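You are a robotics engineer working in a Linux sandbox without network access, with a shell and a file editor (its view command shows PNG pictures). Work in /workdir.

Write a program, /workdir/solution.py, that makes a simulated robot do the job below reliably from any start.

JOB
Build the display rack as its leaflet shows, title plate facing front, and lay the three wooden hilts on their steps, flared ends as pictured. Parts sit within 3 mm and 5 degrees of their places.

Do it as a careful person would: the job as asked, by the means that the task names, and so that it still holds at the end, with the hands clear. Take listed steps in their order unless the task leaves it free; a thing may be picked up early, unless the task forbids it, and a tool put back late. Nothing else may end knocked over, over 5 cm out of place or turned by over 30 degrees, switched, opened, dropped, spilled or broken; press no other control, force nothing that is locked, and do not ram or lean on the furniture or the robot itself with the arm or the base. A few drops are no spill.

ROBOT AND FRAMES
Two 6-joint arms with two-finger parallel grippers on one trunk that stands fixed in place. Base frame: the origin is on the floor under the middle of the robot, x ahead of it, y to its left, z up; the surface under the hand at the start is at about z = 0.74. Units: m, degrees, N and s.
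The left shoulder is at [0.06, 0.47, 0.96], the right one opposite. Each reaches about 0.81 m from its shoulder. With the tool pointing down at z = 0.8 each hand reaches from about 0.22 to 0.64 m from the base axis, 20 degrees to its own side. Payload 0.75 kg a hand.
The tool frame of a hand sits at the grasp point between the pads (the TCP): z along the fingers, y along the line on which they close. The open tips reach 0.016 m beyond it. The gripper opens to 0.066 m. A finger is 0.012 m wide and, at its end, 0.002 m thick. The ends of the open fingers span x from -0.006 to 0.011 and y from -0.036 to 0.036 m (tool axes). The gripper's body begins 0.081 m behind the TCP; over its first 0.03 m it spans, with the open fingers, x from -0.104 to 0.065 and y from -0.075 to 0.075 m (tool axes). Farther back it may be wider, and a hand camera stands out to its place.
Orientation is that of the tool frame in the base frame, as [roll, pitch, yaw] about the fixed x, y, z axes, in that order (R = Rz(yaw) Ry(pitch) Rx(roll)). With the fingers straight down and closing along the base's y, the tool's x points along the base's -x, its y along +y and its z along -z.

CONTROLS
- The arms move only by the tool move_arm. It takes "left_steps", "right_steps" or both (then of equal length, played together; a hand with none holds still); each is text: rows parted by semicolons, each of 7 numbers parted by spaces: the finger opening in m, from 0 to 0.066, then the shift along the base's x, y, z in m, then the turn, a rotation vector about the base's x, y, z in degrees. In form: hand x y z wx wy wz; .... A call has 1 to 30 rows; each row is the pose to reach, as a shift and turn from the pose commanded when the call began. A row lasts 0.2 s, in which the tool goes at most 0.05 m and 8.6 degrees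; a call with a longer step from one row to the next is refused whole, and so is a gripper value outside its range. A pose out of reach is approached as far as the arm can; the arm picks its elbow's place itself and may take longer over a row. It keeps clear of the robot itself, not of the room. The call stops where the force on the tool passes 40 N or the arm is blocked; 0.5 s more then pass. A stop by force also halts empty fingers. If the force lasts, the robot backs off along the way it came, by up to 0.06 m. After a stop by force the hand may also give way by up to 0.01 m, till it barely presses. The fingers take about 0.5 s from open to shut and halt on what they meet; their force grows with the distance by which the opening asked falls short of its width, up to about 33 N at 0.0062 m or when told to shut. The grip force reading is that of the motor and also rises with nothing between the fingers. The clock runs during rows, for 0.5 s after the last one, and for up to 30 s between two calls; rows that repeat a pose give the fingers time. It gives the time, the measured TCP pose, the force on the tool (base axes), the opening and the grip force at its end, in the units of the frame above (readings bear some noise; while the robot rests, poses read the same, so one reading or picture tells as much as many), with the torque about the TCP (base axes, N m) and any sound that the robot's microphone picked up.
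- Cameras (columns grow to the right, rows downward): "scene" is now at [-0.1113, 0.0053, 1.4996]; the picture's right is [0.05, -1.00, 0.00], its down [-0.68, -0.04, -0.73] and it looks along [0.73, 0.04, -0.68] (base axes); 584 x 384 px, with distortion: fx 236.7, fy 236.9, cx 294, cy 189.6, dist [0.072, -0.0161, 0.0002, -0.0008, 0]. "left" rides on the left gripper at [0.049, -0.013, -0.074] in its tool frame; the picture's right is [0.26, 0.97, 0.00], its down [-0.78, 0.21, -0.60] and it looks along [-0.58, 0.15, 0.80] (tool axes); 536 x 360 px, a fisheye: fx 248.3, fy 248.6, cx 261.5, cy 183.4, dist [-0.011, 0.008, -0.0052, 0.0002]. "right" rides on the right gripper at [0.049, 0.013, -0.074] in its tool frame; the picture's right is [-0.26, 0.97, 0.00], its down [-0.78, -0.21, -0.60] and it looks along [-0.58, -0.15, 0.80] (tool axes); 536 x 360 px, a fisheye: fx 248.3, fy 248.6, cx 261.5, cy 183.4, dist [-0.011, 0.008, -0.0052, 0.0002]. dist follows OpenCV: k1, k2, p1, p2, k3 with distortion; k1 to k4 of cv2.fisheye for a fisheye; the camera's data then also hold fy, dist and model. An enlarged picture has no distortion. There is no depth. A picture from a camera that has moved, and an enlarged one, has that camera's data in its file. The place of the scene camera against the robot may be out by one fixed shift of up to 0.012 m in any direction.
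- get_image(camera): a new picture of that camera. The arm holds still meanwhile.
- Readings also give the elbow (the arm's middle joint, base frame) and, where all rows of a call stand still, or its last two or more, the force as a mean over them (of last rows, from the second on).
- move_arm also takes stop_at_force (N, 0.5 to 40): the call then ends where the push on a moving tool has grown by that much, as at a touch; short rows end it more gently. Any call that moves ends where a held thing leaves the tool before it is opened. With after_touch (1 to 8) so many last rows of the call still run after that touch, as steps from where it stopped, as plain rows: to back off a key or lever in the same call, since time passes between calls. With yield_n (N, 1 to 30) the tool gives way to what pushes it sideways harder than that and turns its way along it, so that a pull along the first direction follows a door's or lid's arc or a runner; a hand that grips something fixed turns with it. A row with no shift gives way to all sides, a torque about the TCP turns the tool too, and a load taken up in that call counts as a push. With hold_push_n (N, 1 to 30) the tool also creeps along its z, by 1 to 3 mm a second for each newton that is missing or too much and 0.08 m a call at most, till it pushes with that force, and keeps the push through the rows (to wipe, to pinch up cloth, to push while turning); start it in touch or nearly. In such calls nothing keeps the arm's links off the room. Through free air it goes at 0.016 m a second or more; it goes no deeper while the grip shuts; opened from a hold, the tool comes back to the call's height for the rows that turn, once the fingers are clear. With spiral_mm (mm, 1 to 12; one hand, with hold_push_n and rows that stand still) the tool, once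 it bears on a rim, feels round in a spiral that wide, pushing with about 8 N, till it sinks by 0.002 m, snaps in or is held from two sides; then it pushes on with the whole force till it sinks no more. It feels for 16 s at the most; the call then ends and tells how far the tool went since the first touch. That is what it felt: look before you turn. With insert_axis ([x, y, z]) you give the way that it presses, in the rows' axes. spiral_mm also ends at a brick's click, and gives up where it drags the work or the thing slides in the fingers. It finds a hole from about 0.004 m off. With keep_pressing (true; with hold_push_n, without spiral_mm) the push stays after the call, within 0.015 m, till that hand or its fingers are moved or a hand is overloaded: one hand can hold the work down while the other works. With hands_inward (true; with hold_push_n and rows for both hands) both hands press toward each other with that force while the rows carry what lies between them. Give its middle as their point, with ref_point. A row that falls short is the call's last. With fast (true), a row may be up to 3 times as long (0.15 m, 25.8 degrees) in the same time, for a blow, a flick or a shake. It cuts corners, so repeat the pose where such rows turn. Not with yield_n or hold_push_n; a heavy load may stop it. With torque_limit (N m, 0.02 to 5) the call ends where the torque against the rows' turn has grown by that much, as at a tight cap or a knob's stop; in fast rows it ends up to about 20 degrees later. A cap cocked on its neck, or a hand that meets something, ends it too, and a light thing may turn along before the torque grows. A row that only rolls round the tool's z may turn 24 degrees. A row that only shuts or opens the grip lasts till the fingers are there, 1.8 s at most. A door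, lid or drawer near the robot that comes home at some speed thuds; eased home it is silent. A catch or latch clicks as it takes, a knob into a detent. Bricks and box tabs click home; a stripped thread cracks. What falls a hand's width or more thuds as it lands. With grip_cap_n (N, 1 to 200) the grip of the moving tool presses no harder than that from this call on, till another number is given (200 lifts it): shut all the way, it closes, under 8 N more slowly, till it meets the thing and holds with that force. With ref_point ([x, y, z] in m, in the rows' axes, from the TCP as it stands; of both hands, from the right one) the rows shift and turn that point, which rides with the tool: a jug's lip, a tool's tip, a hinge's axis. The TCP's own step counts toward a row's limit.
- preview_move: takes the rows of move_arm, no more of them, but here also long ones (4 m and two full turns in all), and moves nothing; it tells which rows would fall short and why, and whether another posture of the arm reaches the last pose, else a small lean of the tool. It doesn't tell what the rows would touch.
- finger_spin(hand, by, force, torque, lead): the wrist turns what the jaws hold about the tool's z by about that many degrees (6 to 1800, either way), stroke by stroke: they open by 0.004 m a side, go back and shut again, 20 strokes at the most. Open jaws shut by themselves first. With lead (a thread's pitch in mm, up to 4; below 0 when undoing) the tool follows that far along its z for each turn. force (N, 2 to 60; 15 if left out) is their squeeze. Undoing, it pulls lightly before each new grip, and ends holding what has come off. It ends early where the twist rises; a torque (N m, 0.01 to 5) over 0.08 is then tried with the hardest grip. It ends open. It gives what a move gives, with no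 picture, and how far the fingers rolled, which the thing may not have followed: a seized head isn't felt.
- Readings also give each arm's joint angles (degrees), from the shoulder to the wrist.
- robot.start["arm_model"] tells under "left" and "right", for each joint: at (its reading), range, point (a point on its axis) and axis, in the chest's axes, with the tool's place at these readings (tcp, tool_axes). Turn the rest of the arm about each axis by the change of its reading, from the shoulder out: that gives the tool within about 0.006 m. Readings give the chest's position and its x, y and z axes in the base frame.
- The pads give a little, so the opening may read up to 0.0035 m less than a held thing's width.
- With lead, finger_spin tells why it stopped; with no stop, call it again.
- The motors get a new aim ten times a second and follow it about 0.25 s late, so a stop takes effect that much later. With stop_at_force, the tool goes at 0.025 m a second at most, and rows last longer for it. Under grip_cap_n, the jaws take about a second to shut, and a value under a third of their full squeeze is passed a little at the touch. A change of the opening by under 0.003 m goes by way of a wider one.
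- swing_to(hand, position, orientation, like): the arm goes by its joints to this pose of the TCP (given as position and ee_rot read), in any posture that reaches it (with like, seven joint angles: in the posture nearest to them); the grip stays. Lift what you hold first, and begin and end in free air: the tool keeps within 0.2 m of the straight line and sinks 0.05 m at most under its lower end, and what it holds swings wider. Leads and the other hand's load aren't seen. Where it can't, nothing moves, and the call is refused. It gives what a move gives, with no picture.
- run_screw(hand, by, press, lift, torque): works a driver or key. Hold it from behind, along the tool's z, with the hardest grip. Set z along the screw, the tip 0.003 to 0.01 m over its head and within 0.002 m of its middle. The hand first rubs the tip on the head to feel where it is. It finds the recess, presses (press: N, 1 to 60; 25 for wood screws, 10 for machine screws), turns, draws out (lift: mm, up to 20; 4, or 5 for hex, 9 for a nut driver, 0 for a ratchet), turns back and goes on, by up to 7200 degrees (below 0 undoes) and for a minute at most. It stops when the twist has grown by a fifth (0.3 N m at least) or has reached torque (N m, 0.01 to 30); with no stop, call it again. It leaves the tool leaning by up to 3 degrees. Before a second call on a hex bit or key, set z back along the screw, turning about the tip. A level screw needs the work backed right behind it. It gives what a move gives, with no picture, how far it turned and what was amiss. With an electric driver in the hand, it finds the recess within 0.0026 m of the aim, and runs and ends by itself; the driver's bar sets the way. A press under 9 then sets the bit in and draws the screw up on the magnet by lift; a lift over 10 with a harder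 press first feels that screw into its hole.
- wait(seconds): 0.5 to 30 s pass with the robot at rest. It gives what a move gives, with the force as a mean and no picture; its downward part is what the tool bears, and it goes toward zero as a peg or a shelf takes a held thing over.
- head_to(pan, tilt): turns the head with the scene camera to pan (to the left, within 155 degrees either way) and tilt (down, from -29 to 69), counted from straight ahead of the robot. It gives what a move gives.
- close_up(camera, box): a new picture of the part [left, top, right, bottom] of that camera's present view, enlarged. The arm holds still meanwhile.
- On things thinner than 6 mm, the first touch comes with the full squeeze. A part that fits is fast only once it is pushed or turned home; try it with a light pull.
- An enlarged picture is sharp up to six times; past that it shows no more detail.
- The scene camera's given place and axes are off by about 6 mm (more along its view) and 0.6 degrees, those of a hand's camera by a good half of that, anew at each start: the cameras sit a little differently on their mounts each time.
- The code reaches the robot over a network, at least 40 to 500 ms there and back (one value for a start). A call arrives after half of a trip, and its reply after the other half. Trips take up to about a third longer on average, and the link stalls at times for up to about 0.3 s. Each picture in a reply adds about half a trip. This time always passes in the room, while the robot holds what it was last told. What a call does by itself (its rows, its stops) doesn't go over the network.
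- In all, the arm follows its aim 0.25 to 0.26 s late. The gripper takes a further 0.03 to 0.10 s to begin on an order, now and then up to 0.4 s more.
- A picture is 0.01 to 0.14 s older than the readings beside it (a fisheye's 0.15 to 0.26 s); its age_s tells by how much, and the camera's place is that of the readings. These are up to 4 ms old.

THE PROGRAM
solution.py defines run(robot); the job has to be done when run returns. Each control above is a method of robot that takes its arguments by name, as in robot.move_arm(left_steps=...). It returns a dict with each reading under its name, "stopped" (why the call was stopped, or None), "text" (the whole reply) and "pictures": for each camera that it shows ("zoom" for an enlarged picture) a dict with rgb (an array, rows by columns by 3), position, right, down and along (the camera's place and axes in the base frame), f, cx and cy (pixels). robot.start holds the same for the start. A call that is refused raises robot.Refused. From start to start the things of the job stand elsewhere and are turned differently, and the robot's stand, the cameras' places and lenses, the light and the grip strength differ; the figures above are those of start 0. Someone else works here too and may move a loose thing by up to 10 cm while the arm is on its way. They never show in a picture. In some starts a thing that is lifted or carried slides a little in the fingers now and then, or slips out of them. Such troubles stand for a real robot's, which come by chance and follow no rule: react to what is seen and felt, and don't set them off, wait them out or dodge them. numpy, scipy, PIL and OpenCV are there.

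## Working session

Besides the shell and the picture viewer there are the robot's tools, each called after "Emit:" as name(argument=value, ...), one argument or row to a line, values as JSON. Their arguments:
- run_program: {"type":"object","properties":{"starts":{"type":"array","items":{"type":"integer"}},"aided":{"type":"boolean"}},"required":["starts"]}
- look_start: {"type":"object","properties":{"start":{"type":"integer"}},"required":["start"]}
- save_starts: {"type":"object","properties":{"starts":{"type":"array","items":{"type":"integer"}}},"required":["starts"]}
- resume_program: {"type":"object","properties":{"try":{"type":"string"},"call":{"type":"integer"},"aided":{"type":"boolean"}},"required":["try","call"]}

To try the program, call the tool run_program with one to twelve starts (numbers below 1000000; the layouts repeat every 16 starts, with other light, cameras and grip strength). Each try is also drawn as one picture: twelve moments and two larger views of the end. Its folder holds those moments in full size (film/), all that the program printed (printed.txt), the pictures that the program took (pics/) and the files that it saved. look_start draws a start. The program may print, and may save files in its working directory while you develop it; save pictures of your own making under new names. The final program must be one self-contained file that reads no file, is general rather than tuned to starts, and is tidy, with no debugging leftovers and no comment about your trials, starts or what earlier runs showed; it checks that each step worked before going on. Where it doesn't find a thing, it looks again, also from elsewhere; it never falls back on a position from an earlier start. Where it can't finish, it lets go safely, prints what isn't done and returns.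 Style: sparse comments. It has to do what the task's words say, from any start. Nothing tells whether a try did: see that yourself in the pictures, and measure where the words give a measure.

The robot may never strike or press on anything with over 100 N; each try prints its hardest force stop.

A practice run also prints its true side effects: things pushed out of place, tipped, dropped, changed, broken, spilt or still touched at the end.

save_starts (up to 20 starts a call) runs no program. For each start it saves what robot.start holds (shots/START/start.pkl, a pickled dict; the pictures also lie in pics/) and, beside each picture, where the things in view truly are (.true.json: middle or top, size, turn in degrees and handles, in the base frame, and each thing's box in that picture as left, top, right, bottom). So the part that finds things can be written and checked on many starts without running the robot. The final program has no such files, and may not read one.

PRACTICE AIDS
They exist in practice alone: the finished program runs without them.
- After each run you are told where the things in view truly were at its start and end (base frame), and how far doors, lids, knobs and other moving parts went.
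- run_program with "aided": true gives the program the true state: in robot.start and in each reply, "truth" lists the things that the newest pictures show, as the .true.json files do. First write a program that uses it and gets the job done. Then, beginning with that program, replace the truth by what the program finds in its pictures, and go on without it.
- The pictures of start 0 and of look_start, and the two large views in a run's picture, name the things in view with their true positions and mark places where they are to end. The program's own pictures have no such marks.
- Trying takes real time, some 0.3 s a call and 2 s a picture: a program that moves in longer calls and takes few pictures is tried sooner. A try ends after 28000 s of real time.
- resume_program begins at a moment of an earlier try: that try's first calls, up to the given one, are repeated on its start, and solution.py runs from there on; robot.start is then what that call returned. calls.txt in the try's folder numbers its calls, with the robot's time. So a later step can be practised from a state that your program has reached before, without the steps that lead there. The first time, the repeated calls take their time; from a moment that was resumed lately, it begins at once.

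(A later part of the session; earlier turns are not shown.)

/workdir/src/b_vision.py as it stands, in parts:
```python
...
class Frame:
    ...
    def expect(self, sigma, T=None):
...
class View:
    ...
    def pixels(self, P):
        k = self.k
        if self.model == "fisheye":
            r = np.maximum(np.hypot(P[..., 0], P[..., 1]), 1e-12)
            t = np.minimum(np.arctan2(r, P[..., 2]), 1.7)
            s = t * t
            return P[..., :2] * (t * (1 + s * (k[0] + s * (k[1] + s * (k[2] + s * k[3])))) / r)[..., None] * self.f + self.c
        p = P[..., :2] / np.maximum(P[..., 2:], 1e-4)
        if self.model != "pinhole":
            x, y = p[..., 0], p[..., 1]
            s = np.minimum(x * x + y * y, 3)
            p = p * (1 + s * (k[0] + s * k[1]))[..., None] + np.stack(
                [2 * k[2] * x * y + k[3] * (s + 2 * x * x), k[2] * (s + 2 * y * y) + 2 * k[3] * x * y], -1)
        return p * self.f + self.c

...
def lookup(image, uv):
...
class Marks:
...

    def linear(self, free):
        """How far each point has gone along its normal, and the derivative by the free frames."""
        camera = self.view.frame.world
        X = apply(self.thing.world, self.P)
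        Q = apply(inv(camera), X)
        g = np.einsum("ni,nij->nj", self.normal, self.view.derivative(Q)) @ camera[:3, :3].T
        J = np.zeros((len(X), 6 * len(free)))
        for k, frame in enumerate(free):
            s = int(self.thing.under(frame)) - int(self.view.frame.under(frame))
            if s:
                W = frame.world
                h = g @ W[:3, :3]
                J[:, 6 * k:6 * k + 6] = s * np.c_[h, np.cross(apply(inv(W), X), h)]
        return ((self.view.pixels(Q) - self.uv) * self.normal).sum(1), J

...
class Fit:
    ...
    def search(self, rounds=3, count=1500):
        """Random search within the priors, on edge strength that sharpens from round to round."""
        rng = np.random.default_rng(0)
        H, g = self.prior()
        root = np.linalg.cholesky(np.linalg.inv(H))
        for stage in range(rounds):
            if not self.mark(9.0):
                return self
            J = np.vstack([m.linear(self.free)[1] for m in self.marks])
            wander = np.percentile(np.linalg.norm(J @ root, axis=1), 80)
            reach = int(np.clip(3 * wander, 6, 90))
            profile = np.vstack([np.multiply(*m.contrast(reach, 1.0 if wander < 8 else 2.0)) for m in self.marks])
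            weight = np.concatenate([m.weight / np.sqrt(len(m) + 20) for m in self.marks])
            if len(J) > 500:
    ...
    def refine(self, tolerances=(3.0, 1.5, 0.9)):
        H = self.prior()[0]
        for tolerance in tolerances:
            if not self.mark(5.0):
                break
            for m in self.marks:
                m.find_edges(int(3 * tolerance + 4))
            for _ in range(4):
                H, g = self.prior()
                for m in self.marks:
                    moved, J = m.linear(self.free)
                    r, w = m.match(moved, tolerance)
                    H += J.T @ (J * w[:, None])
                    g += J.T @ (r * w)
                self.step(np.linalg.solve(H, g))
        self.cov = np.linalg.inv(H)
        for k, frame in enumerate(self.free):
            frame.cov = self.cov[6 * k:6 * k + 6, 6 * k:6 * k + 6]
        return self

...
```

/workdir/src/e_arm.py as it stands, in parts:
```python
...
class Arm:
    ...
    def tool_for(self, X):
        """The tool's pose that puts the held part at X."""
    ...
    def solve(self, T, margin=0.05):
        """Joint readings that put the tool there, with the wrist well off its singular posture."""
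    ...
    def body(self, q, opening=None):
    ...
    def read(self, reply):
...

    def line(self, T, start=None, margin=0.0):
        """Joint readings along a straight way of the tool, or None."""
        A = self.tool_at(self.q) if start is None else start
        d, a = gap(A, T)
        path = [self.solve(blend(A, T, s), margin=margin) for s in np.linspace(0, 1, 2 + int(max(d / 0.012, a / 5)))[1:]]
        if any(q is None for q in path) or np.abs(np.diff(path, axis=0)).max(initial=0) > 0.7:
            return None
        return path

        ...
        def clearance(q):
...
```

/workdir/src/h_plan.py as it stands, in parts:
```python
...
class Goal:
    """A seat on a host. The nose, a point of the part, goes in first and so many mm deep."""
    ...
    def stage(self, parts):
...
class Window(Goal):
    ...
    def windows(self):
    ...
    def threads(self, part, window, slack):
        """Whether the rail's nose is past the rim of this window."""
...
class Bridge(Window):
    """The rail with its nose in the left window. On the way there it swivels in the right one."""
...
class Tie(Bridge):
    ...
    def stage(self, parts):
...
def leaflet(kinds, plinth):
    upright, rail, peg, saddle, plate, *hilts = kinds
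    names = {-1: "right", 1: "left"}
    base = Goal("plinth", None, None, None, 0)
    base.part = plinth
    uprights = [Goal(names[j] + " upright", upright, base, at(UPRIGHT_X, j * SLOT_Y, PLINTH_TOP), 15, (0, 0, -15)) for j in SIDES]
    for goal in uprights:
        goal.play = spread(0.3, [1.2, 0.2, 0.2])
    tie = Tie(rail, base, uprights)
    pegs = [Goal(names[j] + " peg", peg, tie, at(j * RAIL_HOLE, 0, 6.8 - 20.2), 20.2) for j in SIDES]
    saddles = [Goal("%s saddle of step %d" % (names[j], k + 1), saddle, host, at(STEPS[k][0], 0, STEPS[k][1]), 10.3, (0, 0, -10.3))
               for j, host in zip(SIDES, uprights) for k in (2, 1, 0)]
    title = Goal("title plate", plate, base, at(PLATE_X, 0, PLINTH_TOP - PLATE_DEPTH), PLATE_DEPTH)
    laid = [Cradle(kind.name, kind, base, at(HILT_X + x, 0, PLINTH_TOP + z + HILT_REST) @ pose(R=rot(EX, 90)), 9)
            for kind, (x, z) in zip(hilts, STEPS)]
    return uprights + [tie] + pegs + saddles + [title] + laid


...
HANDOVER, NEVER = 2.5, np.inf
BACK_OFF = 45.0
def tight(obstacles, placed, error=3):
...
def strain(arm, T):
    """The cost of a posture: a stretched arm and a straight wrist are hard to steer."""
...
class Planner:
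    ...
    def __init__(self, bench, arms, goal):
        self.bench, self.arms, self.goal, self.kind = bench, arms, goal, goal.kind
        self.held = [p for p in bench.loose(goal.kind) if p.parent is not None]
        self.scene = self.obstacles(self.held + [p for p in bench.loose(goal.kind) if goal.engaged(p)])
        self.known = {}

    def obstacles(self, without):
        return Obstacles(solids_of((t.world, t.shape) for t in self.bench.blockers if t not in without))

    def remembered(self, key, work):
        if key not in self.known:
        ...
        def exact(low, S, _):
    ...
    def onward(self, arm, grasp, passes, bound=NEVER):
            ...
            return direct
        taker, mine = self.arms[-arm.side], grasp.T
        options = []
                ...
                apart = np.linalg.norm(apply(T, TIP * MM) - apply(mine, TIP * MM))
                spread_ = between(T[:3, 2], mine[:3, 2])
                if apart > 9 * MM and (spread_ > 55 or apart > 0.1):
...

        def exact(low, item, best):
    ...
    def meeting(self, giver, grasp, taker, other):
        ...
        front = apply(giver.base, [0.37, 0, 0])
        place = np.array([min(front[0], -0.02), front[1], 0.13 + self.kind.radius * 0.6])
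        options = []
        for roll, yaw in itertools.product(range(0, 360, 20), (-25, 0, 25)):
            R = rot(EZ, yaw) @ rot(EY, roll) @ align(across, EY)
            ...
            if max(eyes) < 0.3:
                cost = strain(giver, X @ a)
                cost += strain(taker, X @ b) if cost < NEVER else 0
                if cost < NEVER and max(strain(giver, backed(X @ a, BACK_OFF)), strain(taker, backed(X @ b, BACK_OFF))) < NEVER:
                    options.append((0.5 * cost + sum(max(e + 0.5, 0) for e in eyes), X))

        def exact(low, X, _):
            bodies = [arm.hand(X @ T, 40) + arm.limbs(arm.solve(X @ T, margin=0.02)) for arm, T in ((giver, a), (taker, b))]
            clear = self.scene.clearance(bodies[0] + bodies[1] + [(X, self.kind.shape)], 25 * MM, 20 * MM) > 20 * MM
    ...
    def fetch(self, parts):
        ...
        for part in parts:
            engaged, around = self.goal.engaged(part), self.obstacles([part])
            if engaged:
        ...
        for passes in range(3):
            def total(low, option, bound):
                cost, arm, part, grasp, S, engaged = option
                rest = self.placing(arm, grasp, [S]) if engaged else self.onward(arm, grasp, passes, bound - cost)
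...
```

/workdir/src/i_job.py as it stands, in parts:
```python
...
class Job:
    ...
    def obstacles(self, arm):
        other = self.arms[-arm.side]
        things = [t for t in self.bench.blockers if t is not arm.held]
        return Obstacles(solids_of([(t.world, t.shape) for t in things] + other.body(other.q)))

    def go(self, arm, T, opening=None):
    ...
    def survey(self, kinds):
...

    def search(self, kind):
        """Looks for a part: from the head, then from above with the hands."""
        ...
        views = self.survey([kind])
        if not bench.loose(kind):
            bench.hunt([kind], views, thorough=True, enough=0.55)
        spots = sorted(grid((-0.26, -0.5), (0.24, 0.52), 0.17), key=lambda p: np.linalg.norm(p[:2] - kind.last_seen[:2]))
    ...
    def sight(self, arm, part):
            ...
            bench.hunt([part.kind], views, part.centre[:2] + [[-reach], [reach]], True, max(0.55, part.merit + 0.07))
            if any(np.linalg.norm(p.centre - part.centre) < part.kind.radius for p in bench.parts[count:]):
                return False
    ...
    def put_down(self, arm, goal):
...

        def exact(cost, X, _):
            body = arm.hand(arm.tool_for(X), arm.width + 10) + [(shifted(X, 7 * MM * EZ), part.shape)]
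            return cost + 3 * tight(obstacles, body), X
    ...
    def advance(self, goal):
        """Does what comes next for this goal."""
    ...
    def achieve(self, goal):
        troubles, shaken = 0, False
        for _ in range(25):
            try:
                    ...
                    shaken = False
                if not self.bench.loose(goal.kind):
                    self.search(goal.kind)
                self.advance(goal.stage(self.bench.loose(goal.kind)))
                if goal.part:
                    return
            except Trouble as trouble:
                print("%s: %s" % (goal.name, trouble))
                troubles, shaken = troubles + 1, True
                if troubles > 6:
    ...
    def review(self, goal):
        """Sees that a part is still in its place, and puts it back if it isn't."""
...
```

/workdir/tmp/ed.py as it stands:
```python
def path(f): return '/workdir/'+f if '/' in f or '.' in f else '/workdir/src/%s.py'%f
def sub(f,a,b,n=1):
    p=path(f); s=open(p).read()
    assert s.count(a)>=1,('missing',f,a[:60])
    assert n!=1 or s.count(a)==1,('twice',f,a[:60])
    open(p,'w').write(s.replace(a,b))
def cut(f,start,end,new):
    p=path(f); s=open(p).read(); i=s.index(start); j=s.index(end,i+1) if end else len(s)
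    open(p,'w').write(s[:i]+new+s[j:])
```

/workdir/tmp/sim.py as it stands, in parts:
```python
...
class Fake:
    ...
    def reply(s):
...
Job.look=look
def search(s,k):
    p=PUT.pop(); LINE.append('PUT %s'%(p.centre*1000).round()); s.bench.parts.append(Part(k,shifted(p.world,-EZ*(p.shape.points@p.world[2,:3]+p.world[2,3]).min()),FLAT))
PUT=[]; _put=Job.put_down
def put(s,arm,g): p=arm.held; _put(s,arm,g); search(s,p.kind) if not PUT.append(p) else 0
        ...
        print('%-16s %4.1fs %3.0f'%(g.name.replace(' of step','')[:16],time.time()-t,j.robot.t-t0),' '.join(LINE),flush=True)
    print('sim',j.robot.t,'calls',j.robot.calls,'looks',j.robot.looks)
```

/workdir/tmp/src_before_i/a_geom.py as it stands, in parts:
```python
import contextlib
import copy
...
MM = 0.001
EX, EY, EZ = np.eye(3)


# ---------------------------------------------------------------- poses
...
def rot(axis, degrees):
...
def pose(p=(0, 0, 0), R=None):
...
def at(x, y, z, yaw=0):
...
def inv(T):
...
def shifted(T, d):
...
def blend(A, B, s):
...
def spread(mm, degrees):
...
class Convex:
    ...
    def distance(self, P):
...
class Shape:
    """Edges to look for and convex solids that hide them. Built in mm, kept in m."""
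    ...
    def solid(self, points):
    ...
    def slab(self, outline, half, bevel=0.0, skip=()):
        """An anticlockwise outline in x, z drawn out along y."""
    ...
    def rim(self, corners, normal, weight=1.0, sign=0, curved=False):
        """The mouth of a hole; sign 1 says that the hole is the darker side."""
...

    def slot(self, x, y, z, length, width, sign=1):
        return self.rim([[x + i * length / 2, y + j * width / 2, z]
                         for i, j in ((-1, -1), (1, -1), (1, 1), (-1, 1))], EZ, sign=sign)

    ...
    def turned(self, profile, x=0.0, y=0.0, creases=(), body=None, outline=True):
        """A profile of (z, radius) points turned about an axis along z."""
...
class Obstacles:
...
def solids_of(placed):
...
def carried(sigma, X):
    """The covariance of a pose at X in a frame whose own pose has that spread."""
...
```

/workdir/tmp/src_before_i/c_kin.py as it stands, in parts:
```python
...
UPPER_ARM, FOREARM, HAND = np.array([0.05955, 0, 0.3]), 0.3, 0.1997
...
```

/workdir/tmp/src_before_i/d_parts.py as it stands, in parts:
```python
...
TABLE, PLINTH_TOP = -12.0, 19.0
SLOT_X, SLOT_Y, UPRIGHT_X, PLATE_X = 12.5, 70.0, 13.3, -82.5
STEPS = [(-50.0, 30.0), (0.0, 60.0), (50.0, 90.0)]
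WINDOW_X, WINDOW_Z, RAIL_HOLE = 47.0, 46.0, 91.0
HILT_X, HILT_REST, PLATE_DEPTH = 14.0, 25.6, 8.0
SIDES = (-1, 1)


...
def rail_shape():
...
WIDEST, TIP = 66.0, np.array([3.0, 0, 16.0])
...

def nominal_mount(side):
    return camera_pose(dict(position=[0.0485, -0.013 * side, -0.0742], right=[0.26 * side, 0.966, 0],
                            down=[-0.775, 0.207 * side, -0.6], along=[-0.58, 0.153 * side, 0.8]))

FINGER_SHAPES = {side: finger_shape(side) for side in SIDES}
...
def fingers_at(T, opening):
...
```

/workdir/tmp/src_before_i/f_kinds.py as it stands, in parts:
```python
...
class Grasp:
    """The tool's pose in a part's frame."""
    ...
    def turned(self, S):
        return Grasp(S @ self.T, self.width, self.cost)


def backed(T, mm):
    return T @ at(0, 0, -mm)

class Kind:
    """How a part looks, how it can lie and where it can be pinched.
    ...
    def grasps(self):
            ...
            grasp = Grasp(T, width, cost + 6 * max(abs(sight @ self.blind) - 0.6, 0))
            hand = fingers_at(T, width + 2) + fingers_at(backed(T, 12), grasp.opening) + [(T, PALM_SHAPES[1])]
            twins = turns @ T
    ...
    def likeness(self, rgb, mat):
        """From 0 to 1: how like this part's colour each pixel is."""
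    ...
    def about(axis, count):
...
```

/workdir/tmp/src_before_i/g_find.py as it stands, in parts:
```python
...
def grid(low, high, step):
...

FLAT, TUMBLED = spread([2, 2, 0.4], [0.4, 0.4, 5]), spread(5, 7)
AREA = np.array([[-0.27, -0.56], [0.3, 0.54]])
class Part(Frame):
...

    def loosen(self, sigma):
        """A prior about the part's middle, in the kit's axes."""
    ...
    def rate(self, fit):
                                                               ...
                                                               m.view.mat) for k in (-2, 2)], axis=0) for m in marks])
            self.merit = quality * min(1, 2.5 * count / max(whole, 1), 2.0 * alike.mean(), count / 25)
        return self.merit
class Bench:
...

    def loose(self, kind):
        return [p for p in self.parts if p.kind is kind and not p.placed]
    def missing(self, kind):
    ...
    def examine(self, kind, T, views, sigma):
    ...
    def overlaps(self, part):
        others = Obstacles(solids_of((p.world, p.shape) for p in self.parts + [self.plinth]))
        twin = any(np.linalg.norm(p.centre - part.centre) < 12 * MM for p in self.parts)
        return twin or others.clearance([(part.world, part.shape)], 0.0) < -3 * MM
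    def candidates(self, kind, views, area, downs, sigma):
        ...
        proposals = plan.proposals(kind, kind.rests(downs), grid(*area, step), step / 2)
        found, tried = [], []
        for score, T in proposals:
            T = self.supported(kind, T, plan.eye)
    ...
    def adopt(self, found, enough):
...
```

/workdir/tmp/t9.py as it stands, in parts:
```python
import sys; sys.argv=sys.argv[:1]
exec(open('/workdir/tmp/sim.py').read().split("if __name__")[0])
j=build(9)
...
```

```bash
cd /workdir; cat > tmp/e.py <<'E'
from ed import *
cut('i_job','    def search(self, kind):','        if not bench.loose(kind):\n            bench.hunt','''    def search(self, goal):
        """Looks for parts: from the head, also in the seat into which one may have fallen, then with the hands."""
        bench, kind = self.bench, goal.kind
        views = self.survey([kind])
        bench.adopt([bench.examine(kind, goal.world, views, FALLEN)], 0.55)
''')
sub('g_find','FLAT, TUMBLED = spread([2, 2, 0.4], [0.4, 0.4, 5]), spread(5, 7)','FLAT, TUMBLED, FALLEN = spread([2, 2, 0.4], [0.4, 0.4, 5]), spread(5, 7), spread([3, 7, 3], 4)')
sub('i_job','troubles, shaken = 0, False\n','troubles, shaken, known = 0, False, 1\n')
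sub('i_job','''                if not self.bench.loose(goal.kind):
                    self.search(goal.kind)
                self.advance(goal.stage(self.bench.loose(goal.kind)))
''','''                if len(self.bench.loose(goal.kind)) < known:
                    self.search(goal)
                parts = self.bench.loose(goal.kind)
                known = len(parts)
                self.advance(goal.stage(parts))
''')
s=open('/workdir/tmp/sim.py').read()
s=s.replace("def search(s,k):\n    p=PUT.pop();","def search(s,k):\n    if not PUT: return\n    k=getattr(k,'kind',k); p=PUT.pop();")
s=s.replace("    print('sim',j.robot.t","    LINE=[]; [j.review(g) for g in j.goals if isinstance(g,Cradle) and g.part]; print('review',LINE)\n    print('sim',j.robot.t")
open('/workdir/tmp/sim.py','w').write(s)
E
./py tmp/e.py; cat dev.py | head -20; SMOKE=1 timeout 570 ./py tmp/sim.py 0 2>&1 | cut -c1-250
```

```text
import json,pickle,glob,os,sys
def _load(*names):
    for n in names:
        exec(compile(open('/workdir/src/'+n+'.py').read(),n+'.py','exec'),globals())
_load(*sorted(os.path.basename(f)[:-3] for f in glob.glob('/workdir/src/*.py')))
np.set_printoptions(precision=2,suppress=True,linewidth=200)
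def loadpic(n):
    c=json.load(open(n+'.json')); c['rgb']=cv2.imread(n+'.png')[...,::-1].copy(); return c
def draw(view,marks,scale=2,crop=None,gain=1.0,dots=True):
    im=view.rgb
    if gain!=1: im=(255*(im/255.)**(1/gain)).astype(np.uint8)
    im=cv2.resize(im[...,::-1],None,fx=scale,fy=scale,interpolation=cv2.INTER_CUBIC)
    for m in marks:
        if m.view is not view: continue
        uv=view.project(apply(m.thing.world,m.P))
        sup=getattr(m,'support',np.zeros(len(m)))
        for p,s in zip(uv,sup):
            q=(p+0.5)*scale-0.5
            cv2.circle(im,(int(q[0]*16),int(q[1]*16)),14,(0,255,0) if s>0.4 else (0,0,255),-1,cv2.LINE_AA,4)
    if crop is not None:
== layout 0
right upright     8.6s  34 L[tilt 30 az   -0 camz -0.4 w19 p[ 8  0 37]] -> tilt 30 az   -0 camz -0.4 bend 0.64 wrist 1.06 room 30.0
left upright      6.9s  32 L[tilt 15 az   -0 camz -0.6 w19 p[ 8  0 37]] -> tilt 15 az   -0 camz -0.6 bend 1.19 wrist 0.90 room 30.0
rail             11.2s 113 R[tilt 30 az   58 camz -0.4 w24 p[28  0  0]] -> tilt 28 az   90 camz -0.4 bend 0.70 wrist 1.04 room 10.3 R[tilt 28 az   90 camz -0.4 w24 p[-60   0   0]] -> tilt 30 az   90 camz -0.4 bend 0.79 wrist 0.99 room 19.3
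right peg        14.2s  95 L[tilt 45 az   72 camz -1.0 w15 p[ 0  1 52]] R[tilt 71 az   29 camz -0.3 w11 p[ 0 -1 36]] -> tilt 60 az   90 camz -0.9 bend 1.06 wrist 0.90 room 5.8
left peg          8.9s  48 L[tilt 45 az   92 camz -1.0 w11 p[ 0  1 36]] -> tilt 45 az  -90 camz -1.0 bend 1.27 wrist 0.93 room 5.0
right saddle 3    9.9s  42 L[tilt  1 az  -91 camz -0.8 w16 p[-14   0   7]] -> tilt 30 az   -0 camz -1.0 bend 0.41 wrist 1.23 room 3.0
right saddle 2    8.2s  46 L[tilt 30 az -160 camz -1.0 w16 p[14  0  7]] -> tilt 30 az   -0 camz -1.0 bend 0.76 wrist 1.07 room 3.1
right saddle 1    8.4s  42 L[tilt 15 az  149 camz -0.9 w16 p[-14   0   7]] -> tilt 15 az   -0 camz -0.9 bend 0.76 wrist 1.15 room 3.1
left saddle 3     9.8s  40 L[tilt 15 az    2 camz -0.6 w42 p[ 0  0 10]] -> tilt 15 az  -90 camz -0.6 bend 0.83 wrist 1.23 room 5.0
left saddle 2     7.5s  39 L[tilt 12 az  173 camz -0.7 w16 p[14  0  7]] -> tilt 15 az   -0 camz -0.6 bend 1.14 wrist 0.98 room 3.0
left saddle 1     8.0s  38 L[tilt 30 az    5 camz -1.0 w16 p[-14   0   7]] -> tilt 30 az   -0 camz -1.0 bend 1.63 wrist 0.64 room 3.0
title plate       7.7s  39 L[tilt  0 az  -62 camz -0.8 w3 p[ 0  0 20]] -> tilt  0 az   16 camz -0.8 bend 1.11 wrist 1.08 room 9.0
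cream hilt        9.6s  41 R[tilt 30 az   90 camz -1.0 w33 p[ 5  0 -6]] -> tilt 33 az   66 camz -0.9 bend 1.00 wrist 0.58 room 12.6
red hilt          9.4s  28 R[tilt 30 az   90 camz -1.0 w33 p[ 5  0 -6]] -> tilt 33 az   66 camz -0.9 bend 0.74 wrist 0.77 room 10.7
brown hilt        9.4s  28 R[tilt 45 az   90 camz -1.0 w33 p[ 4  0 -7]] -> tilt 47 az   75 camz -0.9 bend 0.64 wrist 0.74 room 7.4
review []
sim 731.3000000000004 calls <function Wrap.__getattr__.<locals>.f at 0x7f38154fba60> looks <function Wrap.__getattr__.<locals>.f at 0x7f3813347b00>
```

```bash
cd /workdir; cat build.py; awk 'length>120{print FILENAME":"FNR": "length}' src/*.py | tr '\n' ' '; cat > tmp/unused.py <<'E'
import re,glob,ast
s=''.join(open(f).read() for f in sorted(glob.glob('src/*.py')))
t=ast.parse(s); names=set()
for n in ast.walk(t):
    if isinstance(n,(ast.FunctionDef,ast.ClassDef)): names.add(n.name)
    if isinstance(n,ast.Attribute) and isinstance(n.ctx,ast.Store): names.add(n.attr)
    if isinstance(n,ast.Name) and isinstance(n.ctx,ast.Store): names.add(n.id)
    if isinstance(n,ast.arg): names.add(n.arg)
loads={n.attr for n in ast.walk(t) if isinstance(n,ast.Attribute) and isinstance(n.ctx,ast.Load)}|{n.id for n in ast.walk(t) if isinstance(n,ast.Name) and isinstance(n.ctx,ast.Load)}
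print(sorted(names-loads))
for f in ast.walk(t):
    if isinstance(f,ast.FunctionDef):
        st={n.id for n in ast.walk(f) if isinstance(n,ast.Name) and isinstance(n.ctx,ast.Store)}|{a.arg for a in f.args.args}
        ld={n.id for n in ast.walk(f) if isinstance(n,ast.Name) and isinstance(n.ctx,ast.Load)}
        u=st-ld-{'_','self'}
        if u: print(f.name,u)
E
./py tmp/unused.py; awk 'length>120{print FILENAME":"FNR":"$0}' src/*.py
```

```text
import sys,glob
parts=[open(f).read() for f in sorted(glob.glob('/workdir/src/*.py'))]+[open(f).read() for f in sys.argv[1:]]
open('/workdir/solution.py','w').write(''.join(parts))
compile(''.join(parts),'solution.py','exec')
src/a_geom.py:105: 123 src/b_vision.py:57: 124 src/c_kin.py:74: 121 src/d_parts.py:54: 122 src/d_parts.py:58: 124 src/d_parts.py:120: 123 src/d_parts.py:121: 121 src/e_arm.py:13: 126 src/e_arm.py:144: 122 src/e_arm.py:250: 121 src/e_arm.py:343: 122 src/f_kinds.py:43: 124 src/f_kinds.py:99: 121 src/f_kinds.py:107: 129 src/g_find.py:26: 128 src/g_find.py:106: 129 src/g_find.py:157: 124 src/g_find.py:183: 121 src/g_find.py:202: 129 src/g_find.py:209: 122 src/g_find.py:231: 135 src/g_find.py:251: 121 src/h_plan.py:144: 121 src/h_plan.py:162: 130 src/h_plan.py:167: 131 src/h_plan.py:269: 131 src/h_plan.py:276: 128 src/h_plan.py:302: 128 src/h_plan.py:306: 124 src/h_plan.py:356: 123 src/i_job.py:154: 121 src/i_job.py:280: 122 src/i_job.py:281: 138 ['_', '__len__', 'run']
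search {'stage'}
stage {'parts'}
bars {'T'}
met {'part', 'slack'}
total {'part', 'low'}
src/a_geom.py:105:                       for i, near in enumerate(hull.neighbors) for j in near if i < j and normals[i] @ normals[j] < 0.999]
src/b_vision.py:57:            return P[..., :2] * (t * (1 + s * (k[0] + s * (k[1] + s * (k[2] + s * k[3])))) / r)[..., None] * self.f + self.c
src/c_kin.py:74:    return pose(reply[side + "_position"], Rotation.from_euler("xyz", reply[side + "_ee_rot"], degrees=True).as_matrix())
src/d_parts.py:54:    s = Shape().slab([(-75, 0), (75, 0), (75, 89.8), (25, 89.8), (25, 59.9), (-25, 59.9), (-25, 30), (-75, 30)], 9.5, 0.5)
src/d_parts.py:58:        s.rim([[WINDOW_X + i * 12.4, j * 9.5, WINDOW_Z + k * 7.3] for i, k in ((-1, -1), (1, -1), (1, 1), (-1, 1))], j * EY)
src/d_parts.py:120:    s.solid([(x, y - side * 13, z) for x, z in ((26, -76), (49, -71), (63, -84), (49, -97), (26, -92)) for y in (-12, 12)])
src/d_parts.py:121:    return s.solid([(x, y, z) for x, z in ((-41, -110), (-74, -106), (-111, -92), (-121, -117), (-84, -139), (-41, -136))
src/e_arm.py:13:                         FINGER_SHAPES[-1].points - 0.02 * EY, [(x, y, -HAND) for x in (-0.04, 0.04) for y in (-0.04, 0.04)]])
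src/e_arm.py:144:        """A new view, enlarged round the focus if there is one. Its data also tell where the joints have come to rest."""
src/e_arm.py:250:        path = [self.solve(blend(A, T, s), margin=margin) for s in np.linspace(0, 1, 2 + int(max(d / 0.012, a / 5)))[1:]]
src/e_arm.py:343:            pairs = [(a, b) for (a, room_a), (b, room_b) in itertools.product(starts, ends) if min(room_a, room_b) > need]
src/f_kinds.py:43:            T = pose(np.array(point) * MM, np.c_[np.cross(flip * axis, z), flip * axis, z]) @ at(-TIP[0], 0, depth - TIP[2])
src/f_kinds.py:99:    rail = Kind("rail", 1, rail_shape(), (-0.4, 0.4, 0.33, 0.02), about(EZ, 2) + [rot(EX, 180), rot(EY, 180)], [-EZ, EY],
src/f_kinds.py:107:                   ((0, 0, -6), EY, 9, 2, 1.0), ((18, 3.5, 10), EZ, 20.2, 2, 1.5), ((18, -3.5, 10), EZ, 20.2, 2, 1.5)], blind=EX)
src/g_find.py:26:        return 1 - cv2.dilate(cv2.resize(covered, tuple(self.size), interpolation=cv2.INTER_NEAREST), np.ones((3, 3), np.uint8))
src/g_find.py:106:            alike = np.concatenate([np.max([self.kind.likeness(lookup(m.view.image, m.uv + k * MM * m.scale[:, None] * m.normal),
src/g_find.py:157:        boxes = [np.r_[c, c + tile].astype(int).tolist() for c in corners if ((uv >= c) & (uv < c + tile)).all(1).sum() > 3]
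src/g_find.py:183:                self.head.expect(np.diag(spread(6, 0.6) ** 2) + carried(spread([4, 4, 2], [0.2, 0.2, 1.5]), self.head.T))
src/g_find.py:202:            if thing is None or thing.shape.solids[0].distance((centre + move) * [1, 1, 0] - EZ * MM * np.sign(0.5 - level)) < 0:
src/g_find.py:209:            afloat = Obstacles(solids_of((t.world, t.shape) for t in self.blockers)).clearance([(part.world, part.shape)])
src/g_find.py:231:            if score > max(0.22, 0.55 * proposals[0][0]) and rivals < 3 + len(downs) // 3 and len(tried) < 14 + 5 * self.missing(kind):
src/g_find.py:251:            doubted = sum(p.kind is part.kind and np.linalg.norm(p.centre - part.centre) < 15 * MM for p in self.refuted)
src/h_plan.py:144:        return self if self.threads(parts[0], self.windows[1], 3.5 * MM) else Bridge(self.kind, self.host, self.uprights)
src/h_plan.py:162:    uprights = [Goal(names[j] + " upright", upright, base, at(UPRIGHT_X, j * SLOT_Y, PLINTH_TOP), 15, (0, 0, -15)) for j in SIDES]
src/h_plan.py:167:    saddles = [Goal("%s saddle of step %d" % (names[j], k + 1), saddle, host, at(STEPS[k][0], 0, STEPS[k][1]), 10.3, (0, 0, -10.3))
src/h_plan.py:269:        leaving = Obstacles(holding.solids + solids_of(sum((fingers_at(backed(mine, s), grasp.opening) for s in (0, 12, 25)), [])))
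src/h_plan.py:276:                cost += tight(holding, fingers_at(turned.T, other.opening) + fingers_at(backed(turned.T, 12), other.opening), 4)
src/h_plan.py:302:                if cost < NEVER and max(strain(giver, backed(X @ a, BACK_OFF)), strain(taker, backed(X @ b, BACK_OFF))) < NEVER:
src/h_plan.py:306:            bodies = [arm.hand(X @ T, 40) + arm.limbs(arm.solve(X @ T, margin=0.02)) for arm, T in ((giver, a), (taker, b))]
src/h_plan.py:356:        for arm, tilt, swing, roll in itertools.product(self.arms.values(), (35, 50, 65), (-30, 0, 30), range(0, 360, 30)):
src/i_job.py:154:        spots = sorted(grid((-0.26, -0.5), (0.24, 0.52), 0.17), key=lambda p: np.linalg.norm(p[:2] - kind.last_seen[:2]))
src/i_job.py:280:                if abs(far) < 3 and obstacles.clearance([(shifted(X, 7 * MM * EZ), kind.shape)], 5 * MM, 4 * MM) > 4 * MM:
src/i_job.py:281:                    options.append((turn + far ** 2 + strain(arm, arm.tool_for(X)) + strain(arm, arm.tool_for(shifted(X, 0.05 * EZ))), X))
```

```bash
cd /workdir; cat > tmp/e.py <<'E'
from ed import *
sub('a_geom','''                       for i, near in enumerate(hull.neighbors) for j in near if i < j and normals[i] @ normals[j] < 0.999]''',
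'''                       for i, near in enumerate(hull.neighbors) for j in near
                       if i < j and normals[i] @ normals[j] < 0.999]''')
sub('b_vision','''            s = t * t
            return P[..., :2] * (t * (1 + s * (k[0] + s * (k[1] + s * (k[2] + s * k[3])))) / r)[..., None] * self.f + self.c''',
'''            s = t * t
            scale = t * (1 + s * (k[0] + s * (k[1] + s * (k[2] + s * k[3])))) / r
            return P[..., :2] * scale[..., None] * self.f + self.c''')
sub('b_vision','for stage in range(rounds):','for _ in range(rounds):')
sub('b_vision','''        self.cov = np.linalg.inv(H)
        for k, frame in enumerate(self.free):
            frame.cov = self.cov[6''','''        cov = np.linalg.inv(H)
        for k, frame in enumerate(self.free):
            frame.cov = cov[6''')
sub('c_kin','''    return pose(reply[side + "_position"], Rotation.from_euler("xyz", reply[side + "_ee_rot"], degrees=True).as_matrix())''',
'''    turn = Rotation.from_euler("xyz", reply[side + "_ee_rot"], degrees=True)
    return pose(reply[side + "_position"], turn.as_matrix())''')
sub('d_parts','''    s = Shape().slab([(-75, 0), (75, 0), (75, 89.8), (25, 89.8), (25, 59.9), (-25, 59.9), (-25, 30), (-75, 30)], 9.5, 0.5)
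''','''    outline = [(-75, 0), (75, 0), (75, 89.8), (25, 89.8), (25, 59.9), (-25, 59.9), (-25, 30), (-75, 30)]
    s = Shape().slab(outline, 9.5, 0.5)
''')
sub('d_parts','''        s.rim([[WINDOW_X + i * 12.4, j * 9.5, WINDOW_Z + k * 7.3] for i, k in ((-1, -1), (1, -1), (1, 1), (-1, 1))], j * EY)''',
'''        s.rim([[WINDOW_X + i * 12.4, j * 9.5, WINDOW_Z + k * 7.3] for i, k in CORNERS], j * EY)''')
sub('a_geom','''        return self.rim([[x + i * length / 2, y + j * width / 2, z]
                         for i, j in ((-1, -1), (1, -1), (1, 1), (-1, 1))], EZ, sign=sign)''','''        return self.rim([[x + i * length / 2, y + j * width / 2, z] for i, j in CORNERS], EZ, sign=1)''')
sub('a_geom','def slot(self, x, y, z, length, width, sign=1):','def slot(self, x, y, z, length, width):')
sub('a_geom','EX, EY, EZ = np.eye(3)\n','EX, EY, EZ = np.eye(3)\nSIDES, CORNERS = (-1, 1), ((-1, -1), (1, -1), (1, 1), (-1, 1))\n')
sub('d_parts','SIDES = (-1, 1)\n','')
cut('d_parts','    s.solid([(x, y - side * 13, z)','\n\ndef nominal_mount','''    camera = ((26, -76), (49, -71), (63, -84), (49, -97), (26, -92))
    motor = ((-41, -110), (-74, -106), (-111, -92), (-121, -117), (-84, -139), (-41, -136))
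    s.solid([(x, y - side * 13, z) for x, z in camera for y in (-12, 12)])
    return s.solid([(x, y, z) for x, z in motor for y in (-25, 25)])
''')
sub('e_arm','''                         FINGER_SHAPES[-1].points - 0.02 * EY, [(x, y, -HAND) for x in (-0.04, 0.04) for y in (-0.04, 0.04)]])''',
'''                         FINGER_SHAPES[-1].points - 0.02 * EY, [(0.04 * i, 0.04 * j, -HAND) for i, j in CORNERS]])''')
sub('e_arm','A new view, enlarged round the focus if there is one. Its data also tell where the joints have come to rest.','A new view, enlarged round the focus if there is one. Its data tell where the joints have come to rest.')
sub('e_arm','''        path = [self.solve(blend(A, T, s), margin=margin) for s in np.linspace(0, 1, 2 + int(max(d / 0.012, a / 5)))[1:]]''',
'''        shares = np.linspace(0, 1, 2 + int(max(d / 0.012, a / 5)))[1:]
        path = [self.solve(blend(A, T, s), margin=0.0) for s in shares]''')
sub('e_arm','def line(self, T, start=None, margin=0.0):','def line(self, T, start=None):')
sub('e_arm','''            pairs = [(a, b) for (a, room_a), (b, room_b) in itertools.product(starts, ends) if min(room_a, room_b) > need]''',
'''            pairs = list(itertools.product(*([path for path, room in ways if room > need] for ways in (starts, ends))))''')
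sub('f_kinds','''            T = pose(np.array(point) * MM, np.c_[np.cross(flip * axis, z), flip * axis, z]) @ at(-TIP[0], 0, depth - TIP[2])''',
'''            R = np.c_[np.cross(flip * axis, z), flip * axis, z]
            T = pose(np.array(point) * MM, R) @ at(-TIP[0], 0, depth - TIP[2])''')
sub('f_kinds','''    rail = Kind("rail", 1, rail_shape(), (-0.4, 0.4, 0.33, 0.02), about(EZ, 2) + [rot(EX, 180), rot(EY, 180)], [-EZ, EY],''',
'''    flips = about(EZ, 2) + [rot(EX, 180), rot(EY, 180)]
    rail = Kind("rail", 1, rail_shape(), (-0.4, 0.4, 0.33, 0.02), flips, [-EZ, EY],''')
sub('f_kinds','''((0, 0, -6), EY, 9, 2, 1.0), ((18, 3.5, 10), EZ, 20.2, 2, 1.5), ((18, -3.5, 10), EZ, 20.2, 2, 1.5)], blind=EX)''',
'''((0, 0, -6), EY, 9, 2, 1.0)] + [((18, 3.5 * j, 10), EZ, 20.2, 2, 1.5) for j in SIDES], blind=EX)''')
sub('g_find','''        return 1 - cv2.dilate(cv2.resize(covered, tuple(self.size), interpolation=cv2.INTER_NEAREST), np.ones((3, 3), np.uint8))''',
'''        covered = cv2.resize(covered, tuple(self.size), interpolation=cv2.INTER_NEAREST)
        return 1 - cv2.dilate(covered, np.ones((3, 3), np.uint8))''')
cut('g_find','            alike = np.concatenate([np.max(','            self.merit = quality','''            alike = np.concatenate([np.maximum(*(self.kind.likeness(m.colours(2 * s * MM), m.view.mat) for s in SIDES))
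                                    for m in marks])
''')
sub('b_vision','''    def linear(self, free):''','''    def colours(self, outward):
        return lookup(self.view.image, self.uv + outward * self.scale[:, None] * self.normal)

    def linear(self, free):''')
sub('g_find','''        boxes = [np.r_[c, c + tile].astype(int).tolist() for c in corners if ((uv >= c) & (uv < c + tile)).all(1).sum() > 3]
''','''        corners = [c for c in corners if ((uv >= c) & (uv < c + tile)).all(1).sum() > 3]
        boxes = [np.r_[c, c + tile].astype(int).tolist() for c in corners]
''')
sub('g_find','''                self.head.expect(np.diag(spread(6, 0.6) ** 2) + carried(spread([4, 4, 2], [0.2, 0.2, 1.5]), self.head.T))
''','''                placing = carried(spread([4, 4, 2], [0.2, 0.2, 1.5]), self.head.T)
                self.head.expect(np.diag(spread(6, 0.6) ** 2) + placing)
''')
sub('g_find','''            if thing is None or thing.shape.solids[0].distance((centre + move) * [1, 1, 0] - EZ * MM * np.sign(0.5 - level)) < 0:
''','''            under = (centre + move) * [1, 1, 0] + EZ * (level - 1) * MM
            if thing is None or thing.shape.solids[0].distance(under) < 0:
''')
sub('g_find','''            afloat = Obstacles(solids_of((t.world, t.shape) for t in self.blockers)).clearance([(part.world, part.shape)])
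''','''            afloat = self.obstacles().clearance([(part.world, part.shape)])
''')
sub('g_find','''    def loose(self, kind):''','''    def obstacles(self, without=(), more=()):
        return Obstacles(solids_of([(t.world, t.shape) for t in self.blockers if t not in without] + list(more)))

    def loose(self, kind):''')
sub('h_plan','''    def obstacles(self, without):
        return Obstacles(solids_of((t.world, t.shape) for t in self.bench.blockers if t not in without))

''','')
sub('h_plan','self.scene = self.obstacles(','self.scene = bench.obstacles(')
sub('h_plan','self.goal.engaged(part), self.obstacles([part])','self.goal.engaged(part), self.bench.obstacles([part])')
sub('i_job','''        things = [t for t in self.bench.blockers if t is not arm.held]
        return Obstacles(solids_of([(t.world, t.shape) for t in things] + other.body(other.q)))
''','''        return self.bench.obstacles([arm.held], other.body(other.q))
''')
sub('g_find','''        found, tried = [], []
''','''        found, tried, most = [], [], 14 + 5 * self.missing(kind)
''')
sub('g_find','and len(tried) < 14 + 5 * self.missing(kind):','and len(tried) < most:')
sub('g_find','''            doubted = sum(p.kind is part.kind and np.linalg.norm(p.centre - part.centre) < 15 * MM for p in self.refuted)
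''','''            doubted = sum(p.kind is part.kind and p.near(part, 15 * MM) for p in self.refuted)
''')
sub('g_find','any(np.linalg.norm(p.centre - part.centre) < 12 * MM for p in self.parts)','any(p.near(part, 12 * MM) for p in self.parts)')
sub('i_job','any(np.linalg.norm(p.centre - part.centre) < part.kind.radius for p in bench.parts[count:])','any(p.near(part, part.kind.radius) for p in bench.parts[count:])')
sub('g_find','''    def loosen(self, sigma):''','''    def near(self, other, distance):
        return np.linalg.norm(self.centre - other.centre) < distance

    def loosen(self, sigma):''')
sub('h_plan','''        return self if self.threads(parts[0], self.windows[1], 3.5 * MM) else Bridge(self.kind, self.host, self.uprights)
''','''        if not self.threads(parts[0], self.windows[1], 3.5 * MM):
            return Bridge(self.kind, self.host, self.uprights)
        return self
''')
sub('h_plan','''at(UPRIGHT_X, j * SLOT_Y, PLINTH_TOP), 15, (0, 0, -15)) for j in SIDES]''','''at(UPRIGHT_X, j * SLOT_Y, PLINTH_TOP), 15, (0, 0, -15))
                for j in SIDES]''')
cut('h_plan','    saddles = [Goal(','    title = Goal','''    saddles = [Goal("%s saddle of step %d" % (names[j], 3 - k), saddle, host, at(x, 0, z), 10.3, (0, 0, -10.3))
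               for j, host in zip(SIDES, uprights) for k, (x, z) in enumerate(STEPS[::-1])]
''')
sub('h_plan','''        leaving = Obstacles(holding.solids + solids_of(sum((fingers_at(backed(mine, s), grasp.opening) for s in (0, 12, 25)), [])))
''','''        leaving = Obstacles(holding.solids + solids_of(grasp.open_fingers(0, 12, 25)))
''')
sub('h_plan','tight(holding, fingers_at(turned.T, other.opening) + fingers_at(backed(turned.T, 12), other.opening), 4)','tight(holding, turned.open_fingers(0, 12), 4)')
sub('f_kinds','''        return Grasp(S @ self.T, self.width, self.cost)
''','''        return Grasp(S @ self.T, self.width, self.cost)

    def open_fingers(self, *distances):
        return [finger for mm in distances for finger in fingers_at(backed(self.T, mm), self.opening)]
''')
sub('f_kinds','fingers_at(backed(T, 12), grasp.opening)','grasp.open_fingers(12)')
cut('h_plan','                cost = strain(giver, X @ a)','        def exact(low, X, _):\n            bodies','''                cost = strain(giver, X @ a)
                cost += strain(taker, X @ b) if cost < NEVER else 0
                if cost < NEVER and all(strain(arm, backed(X @ T, BACK_OFF)) < NEVER for arm, T in hands):
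                    options.append((0.5 * cost + sum(max(e + 0.5, 0) for e in eyes), X))

''')
sub('h_plan','''0.13 + self.kind.radius * 0.6])
        options = []
''','''0.13 + self.kind.radius * 0.6])
        options, hands = [], ((giver, a), (taker, b))
''')
sub('h_plan','for arm, T in ((giver, a), (taker, b))]','for arm, T in hands]')
sub('h_plan','''        for arm, tilt, swing, roll in itertools.product(self.arms.values(), (35, 50, 65), (-30, 0, 30), range(0, 360, 30)):
''','''        angles = (35, 50, 65), (-30, 0, 30), range(0, 360, 30)
        for arm, tilt, swing, roll in itertools.product(self.arms.values(), *angles):
''')
sub('h_plan','''            def total(low, option, bound):
                cost, arm, part, grasp, S, engaged = option''','''            def total(_, option, bound):
                cost, arm, _, grasp, S, engaged = option''')
sub('h_plan','spread_ = between','opposed = between'); sub('h_plan','spread_','opposed',0)
sub('i_job','''        spots = sorted(grid((-0.26, -0.5), (0.24, 0.52), 0.17), key=lambda p: np.linalg.norm(p[:2] - kind.last_seen[:2]))
        for spot in spots:
''','''        spots = grid((-0.26, -0.5), (0.24, 0.52), 0.17)
        for spot in sorted(spots, key=lambda p: np.linalg.norm(p[:2] - kind.last_seen[:2])):
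''')
cut('i_job','                if abs(far) < 3 and obstacles','\n        def exact(cost, X, _):','''                body = [(shifted(X, 7 * MM * EZ), kind.shape)]
                if abs(far) < 3 and obstacles.clearance(body, 5 * MM, 4 * MM) > 4 * MM:
                    effort = sum(strain(arm, arm.tool_for(shifted(X, up * EZ))) for up in (0, 0.05))
                    options.append((turn + far ** 2 + effort, X))
''')
sub('i_job','''    except Trouble as trouble:
        print("Stopped, since %s. Not done: %s." % (trouble, ", ".join(g.name for g in job.goals if g.part is None)))
''','''    except (Trouble, robot.Refused, ValueError, LookupError) as trouble:
        print("Stopped: %s. Not done: %s." % (trouble, ", ".join(g.name for g in job.goals if g.part is None)))
''')
sub('a_geom','import contextlib','''"""Builds the display rack and lays the three hilts on it.

Every part is found by fitting the edges of its model to the pictures. The same fits, on things that stand still,
tell where the hands truly are. A planner picks the arm, the grasp and any hand-overs for each step of the leaflet.
"""
import contextlib''')
E
./py tmp/e.py; awk 'length>120{print FILENAME":"FNR":"$0}' src/*.py; ./py tmp/unused.py; grep -n "sign=\|weight=" src/*.py | cut -c1-150;  SMOKE=1 timeout 570 ./py tmp/sim.py 3 2>&1 | cut -c1-250
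```

```text
['_', '__len__', 'run']
stage {'parts'}
bars {'T'}
met {'slack', 'part'}
src/a_geom.py:148:    def edge(self, a, b, n1, n2, bevel=0.0, weight=1.0, sign=0, outline=False, same=False):
src/a_geom.py:176:    def box(self, x, y, z, bevel=0.0, foot=0.0, weight=1.0):
src/a_geom.py:204:    def rim(self, corners, normal, weight=1.0, sign=0, curved=False):
src/a_geom.py:214:        return self.rim([[x + i * length / 2, y + j * width / 2, z] for i, j in CORNERS], EZ, sign=1)
src/a_geom.py:219:        return self.rim(np.c_[x + r * np.cos(a), y + r * np.sin(a), np.full(16, z)], up * EZ, sign=1, curved=True)
src/d_parts.py:13:    s = Shape().box((-177.3, 342), (-439.5, 419.4), (TABLE, 0), 0.5, weight=0.3)
== layout 3
right upright    14.4s  77 L[tilt 30 az    0 camz -0.4 w19 p[42  0 69]] R[tilt 18 az   42 camz -0.8 w19 p[-49   0  14]] -> tilt 45 az   -0 camz -1.0 bend 1.12 wrist 0.71 room 8.8
left upright      5.9s  40 L[tilt 30 az    0 camz -0.4 w19 p[ 8  0 37]] -> tilt 30 az   -0 camz -0.4 bend 0.69 wrist 0.93 room 30.0
rail             27.6s 110 R[tilt 45 az   86 camz -0.2 w24 p[-78   0   0]] -> tilt 43 az   90 camz -0.2 bend 0.48 wrist 1.19 room 30.0 R[tilt 43 az   90 camz -0.2 w24 p[-104    0    0]] -> tilt 45 az   90 camz -0.2 bend 0.53 wrist 1.17 room 30.0
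<string>:14: UserWarning: Gimbal lock detected. Setting third angle to zero since it is not possible to uniquely determine all angles.
right peg        15.2s  78 L[tilt 45 az   51 camz -1.0 w15 p[ 0  1 52]] R[tilt 73 az  108 camz 0.3 w11 p[ 0 -1 36]] -> tilt 90 az   60 camz 0.6 bend 1.15 wrist 0.98 room 2.0
left peg         10.1s  48 L[tilt 45 az   56 camz -1.0 w11 p[ 1  0 36]] -> tilt 45 az  -75 camz -1.0 bend 0.75 wrist 0.87 room 2.0
right saddle 3   12.2s  93 L[tilt 15 az   45 camz -0.9 w20 p[18  4 10]] R[tilt 60 az   90 camz -0.9 w16 p[-14   0   7]] -> tilt 45 az   -0 camz -1.0 bend 0.69 wrist 0.87 room 3.1
right saddle 2    8.4s  31 R[tilt 30 az   39 camz -1.0 w16 p[14  0  7]] -> tilt 30 az   -0 camz -1.0 bend 0.72 wrist 0.98 room 3.1
right saddle 1   12.6s  85 L[tilt 15 az  -86 camz -0.9 w16 p[14  0  7]] R[tilt 32 az  101 camz -1.0 w16 p[-14   0   7]] -> tilt 45 az   -0 camz -1.0 bend 1.18 wrist 0.74 room 3.1
left saddle 3    11.8s  56 L[tilt 38 az  -62 camz -1.0 w16 p[-14   0   7]] -> tilt 45 az    0 camz -1.0 bend 0.81 wrist 0.80 room 3.1
left saddle 2    12.8s  33 L[tilt 30 az   35 camz -1.0 w16 p[14  0  7]] -> tilt 30 az    0 camz -1.0 bend 0.67 wrist 0.98 room 3.0
left saddle 1    11.9s  37 L[tilt 15 az   -9 camz -0.6 w16 p[-14   0   7]] -> tilt 15 az    0 camz -0.6 bend 0.63 wrist 1.16 room 3.3
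title plate      11.2s  31 L[tilt 15 az  -90 camz -0.9 w3 p[ 0  0 20]] -> tilt 15 az  -90 camz -0.9 bend 0.62 wrist 1.13 room 7.9
cream hilt       12.6s  41 R[tilt 30 az   90 camz -1.0 w33 p[ 5  0 -6]] -> tilt 33 az   66 camz -0.9 bend 0.77 wrist 0.73 room 12.6
red hilt         11.4s  28 R[tilt 30 az   90 camz -1.0 w33 p[ 5  0 -6]] -> tilt 41 az   49 camz -0.8 bend 0.71 wrist 0.58 room 5.0
brown hilt       12.8s  28 R[tilt 45 az   90 camz -1.0 w33 p[ 4  0 -7]] -> tilt 52 az   63 camz -0.8 bend 0.40 wrist 0.71 room 0.8
review []
sim 842.1000000000006 calls <function Wrap.__getattr__.<locals>.f at 0x7f971e5427a0> looks <function Wrap.__getattr__.<locals>.f at 0x7f971e593ba0>
```

```bash
cd /workdir; ls runs | grep 015; timeout 500 ./py tmp/t2.py $(ls -d runs/015_start* | head -3) 2>&1 | tail -20 | cut -c1-220
```

```text
015_start16
015_start17
015_start18
015_start19
015_start20
015_start21
015_start23
015_start25
015_start27
015_start28
015_start30
015_start31
== 0 27.1s upright 2/2: 0.81 0.75 | rail 1/1: 0.87 | peg 2/2: 0.85 0.81 | saddle 4/6: 0.90 0.76 0.74 0.73 | title plate 1/1: 0.91 | cream hilt 1/1: 0.66 | red hilt 1/1: 0.76 | brown hilt 1/1: 0.72
     112.8s saddle 6/6: 0.90 0.76 0.74 0.73 0.73 0.77
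== 1 22.9s upright 2/2: 0.82 0.77 | rail 1/1: 0.88 | peg 2/2: 0.89 0.80 | saddle 5/6: 0.91 0.81 0.77 0.72 0.69 | title plate 1/1: 0.91 | cream hilt 1/1: 0.65 | red hilt 1/1: 0.74 | brown hilt 1/1: 0.68
     11.3s saddle 6/6: 0.91 0.81 0.77 0.72 0.69 0.86(11mm!)
== 2 16.0s upright 2/2: 0.79 0.72 | rail 1/1: 0.83 | peg 2/2: 0.86 0.86 | saddle 6/6: 0.85 0.83 0.82 0.81 0.70 0.63 | title plate 1/1: 0.89 | cream hilt 1/1: 0.63 | red hilt 1/1: 0.69 | brown hilt 1/1: 0.63
```

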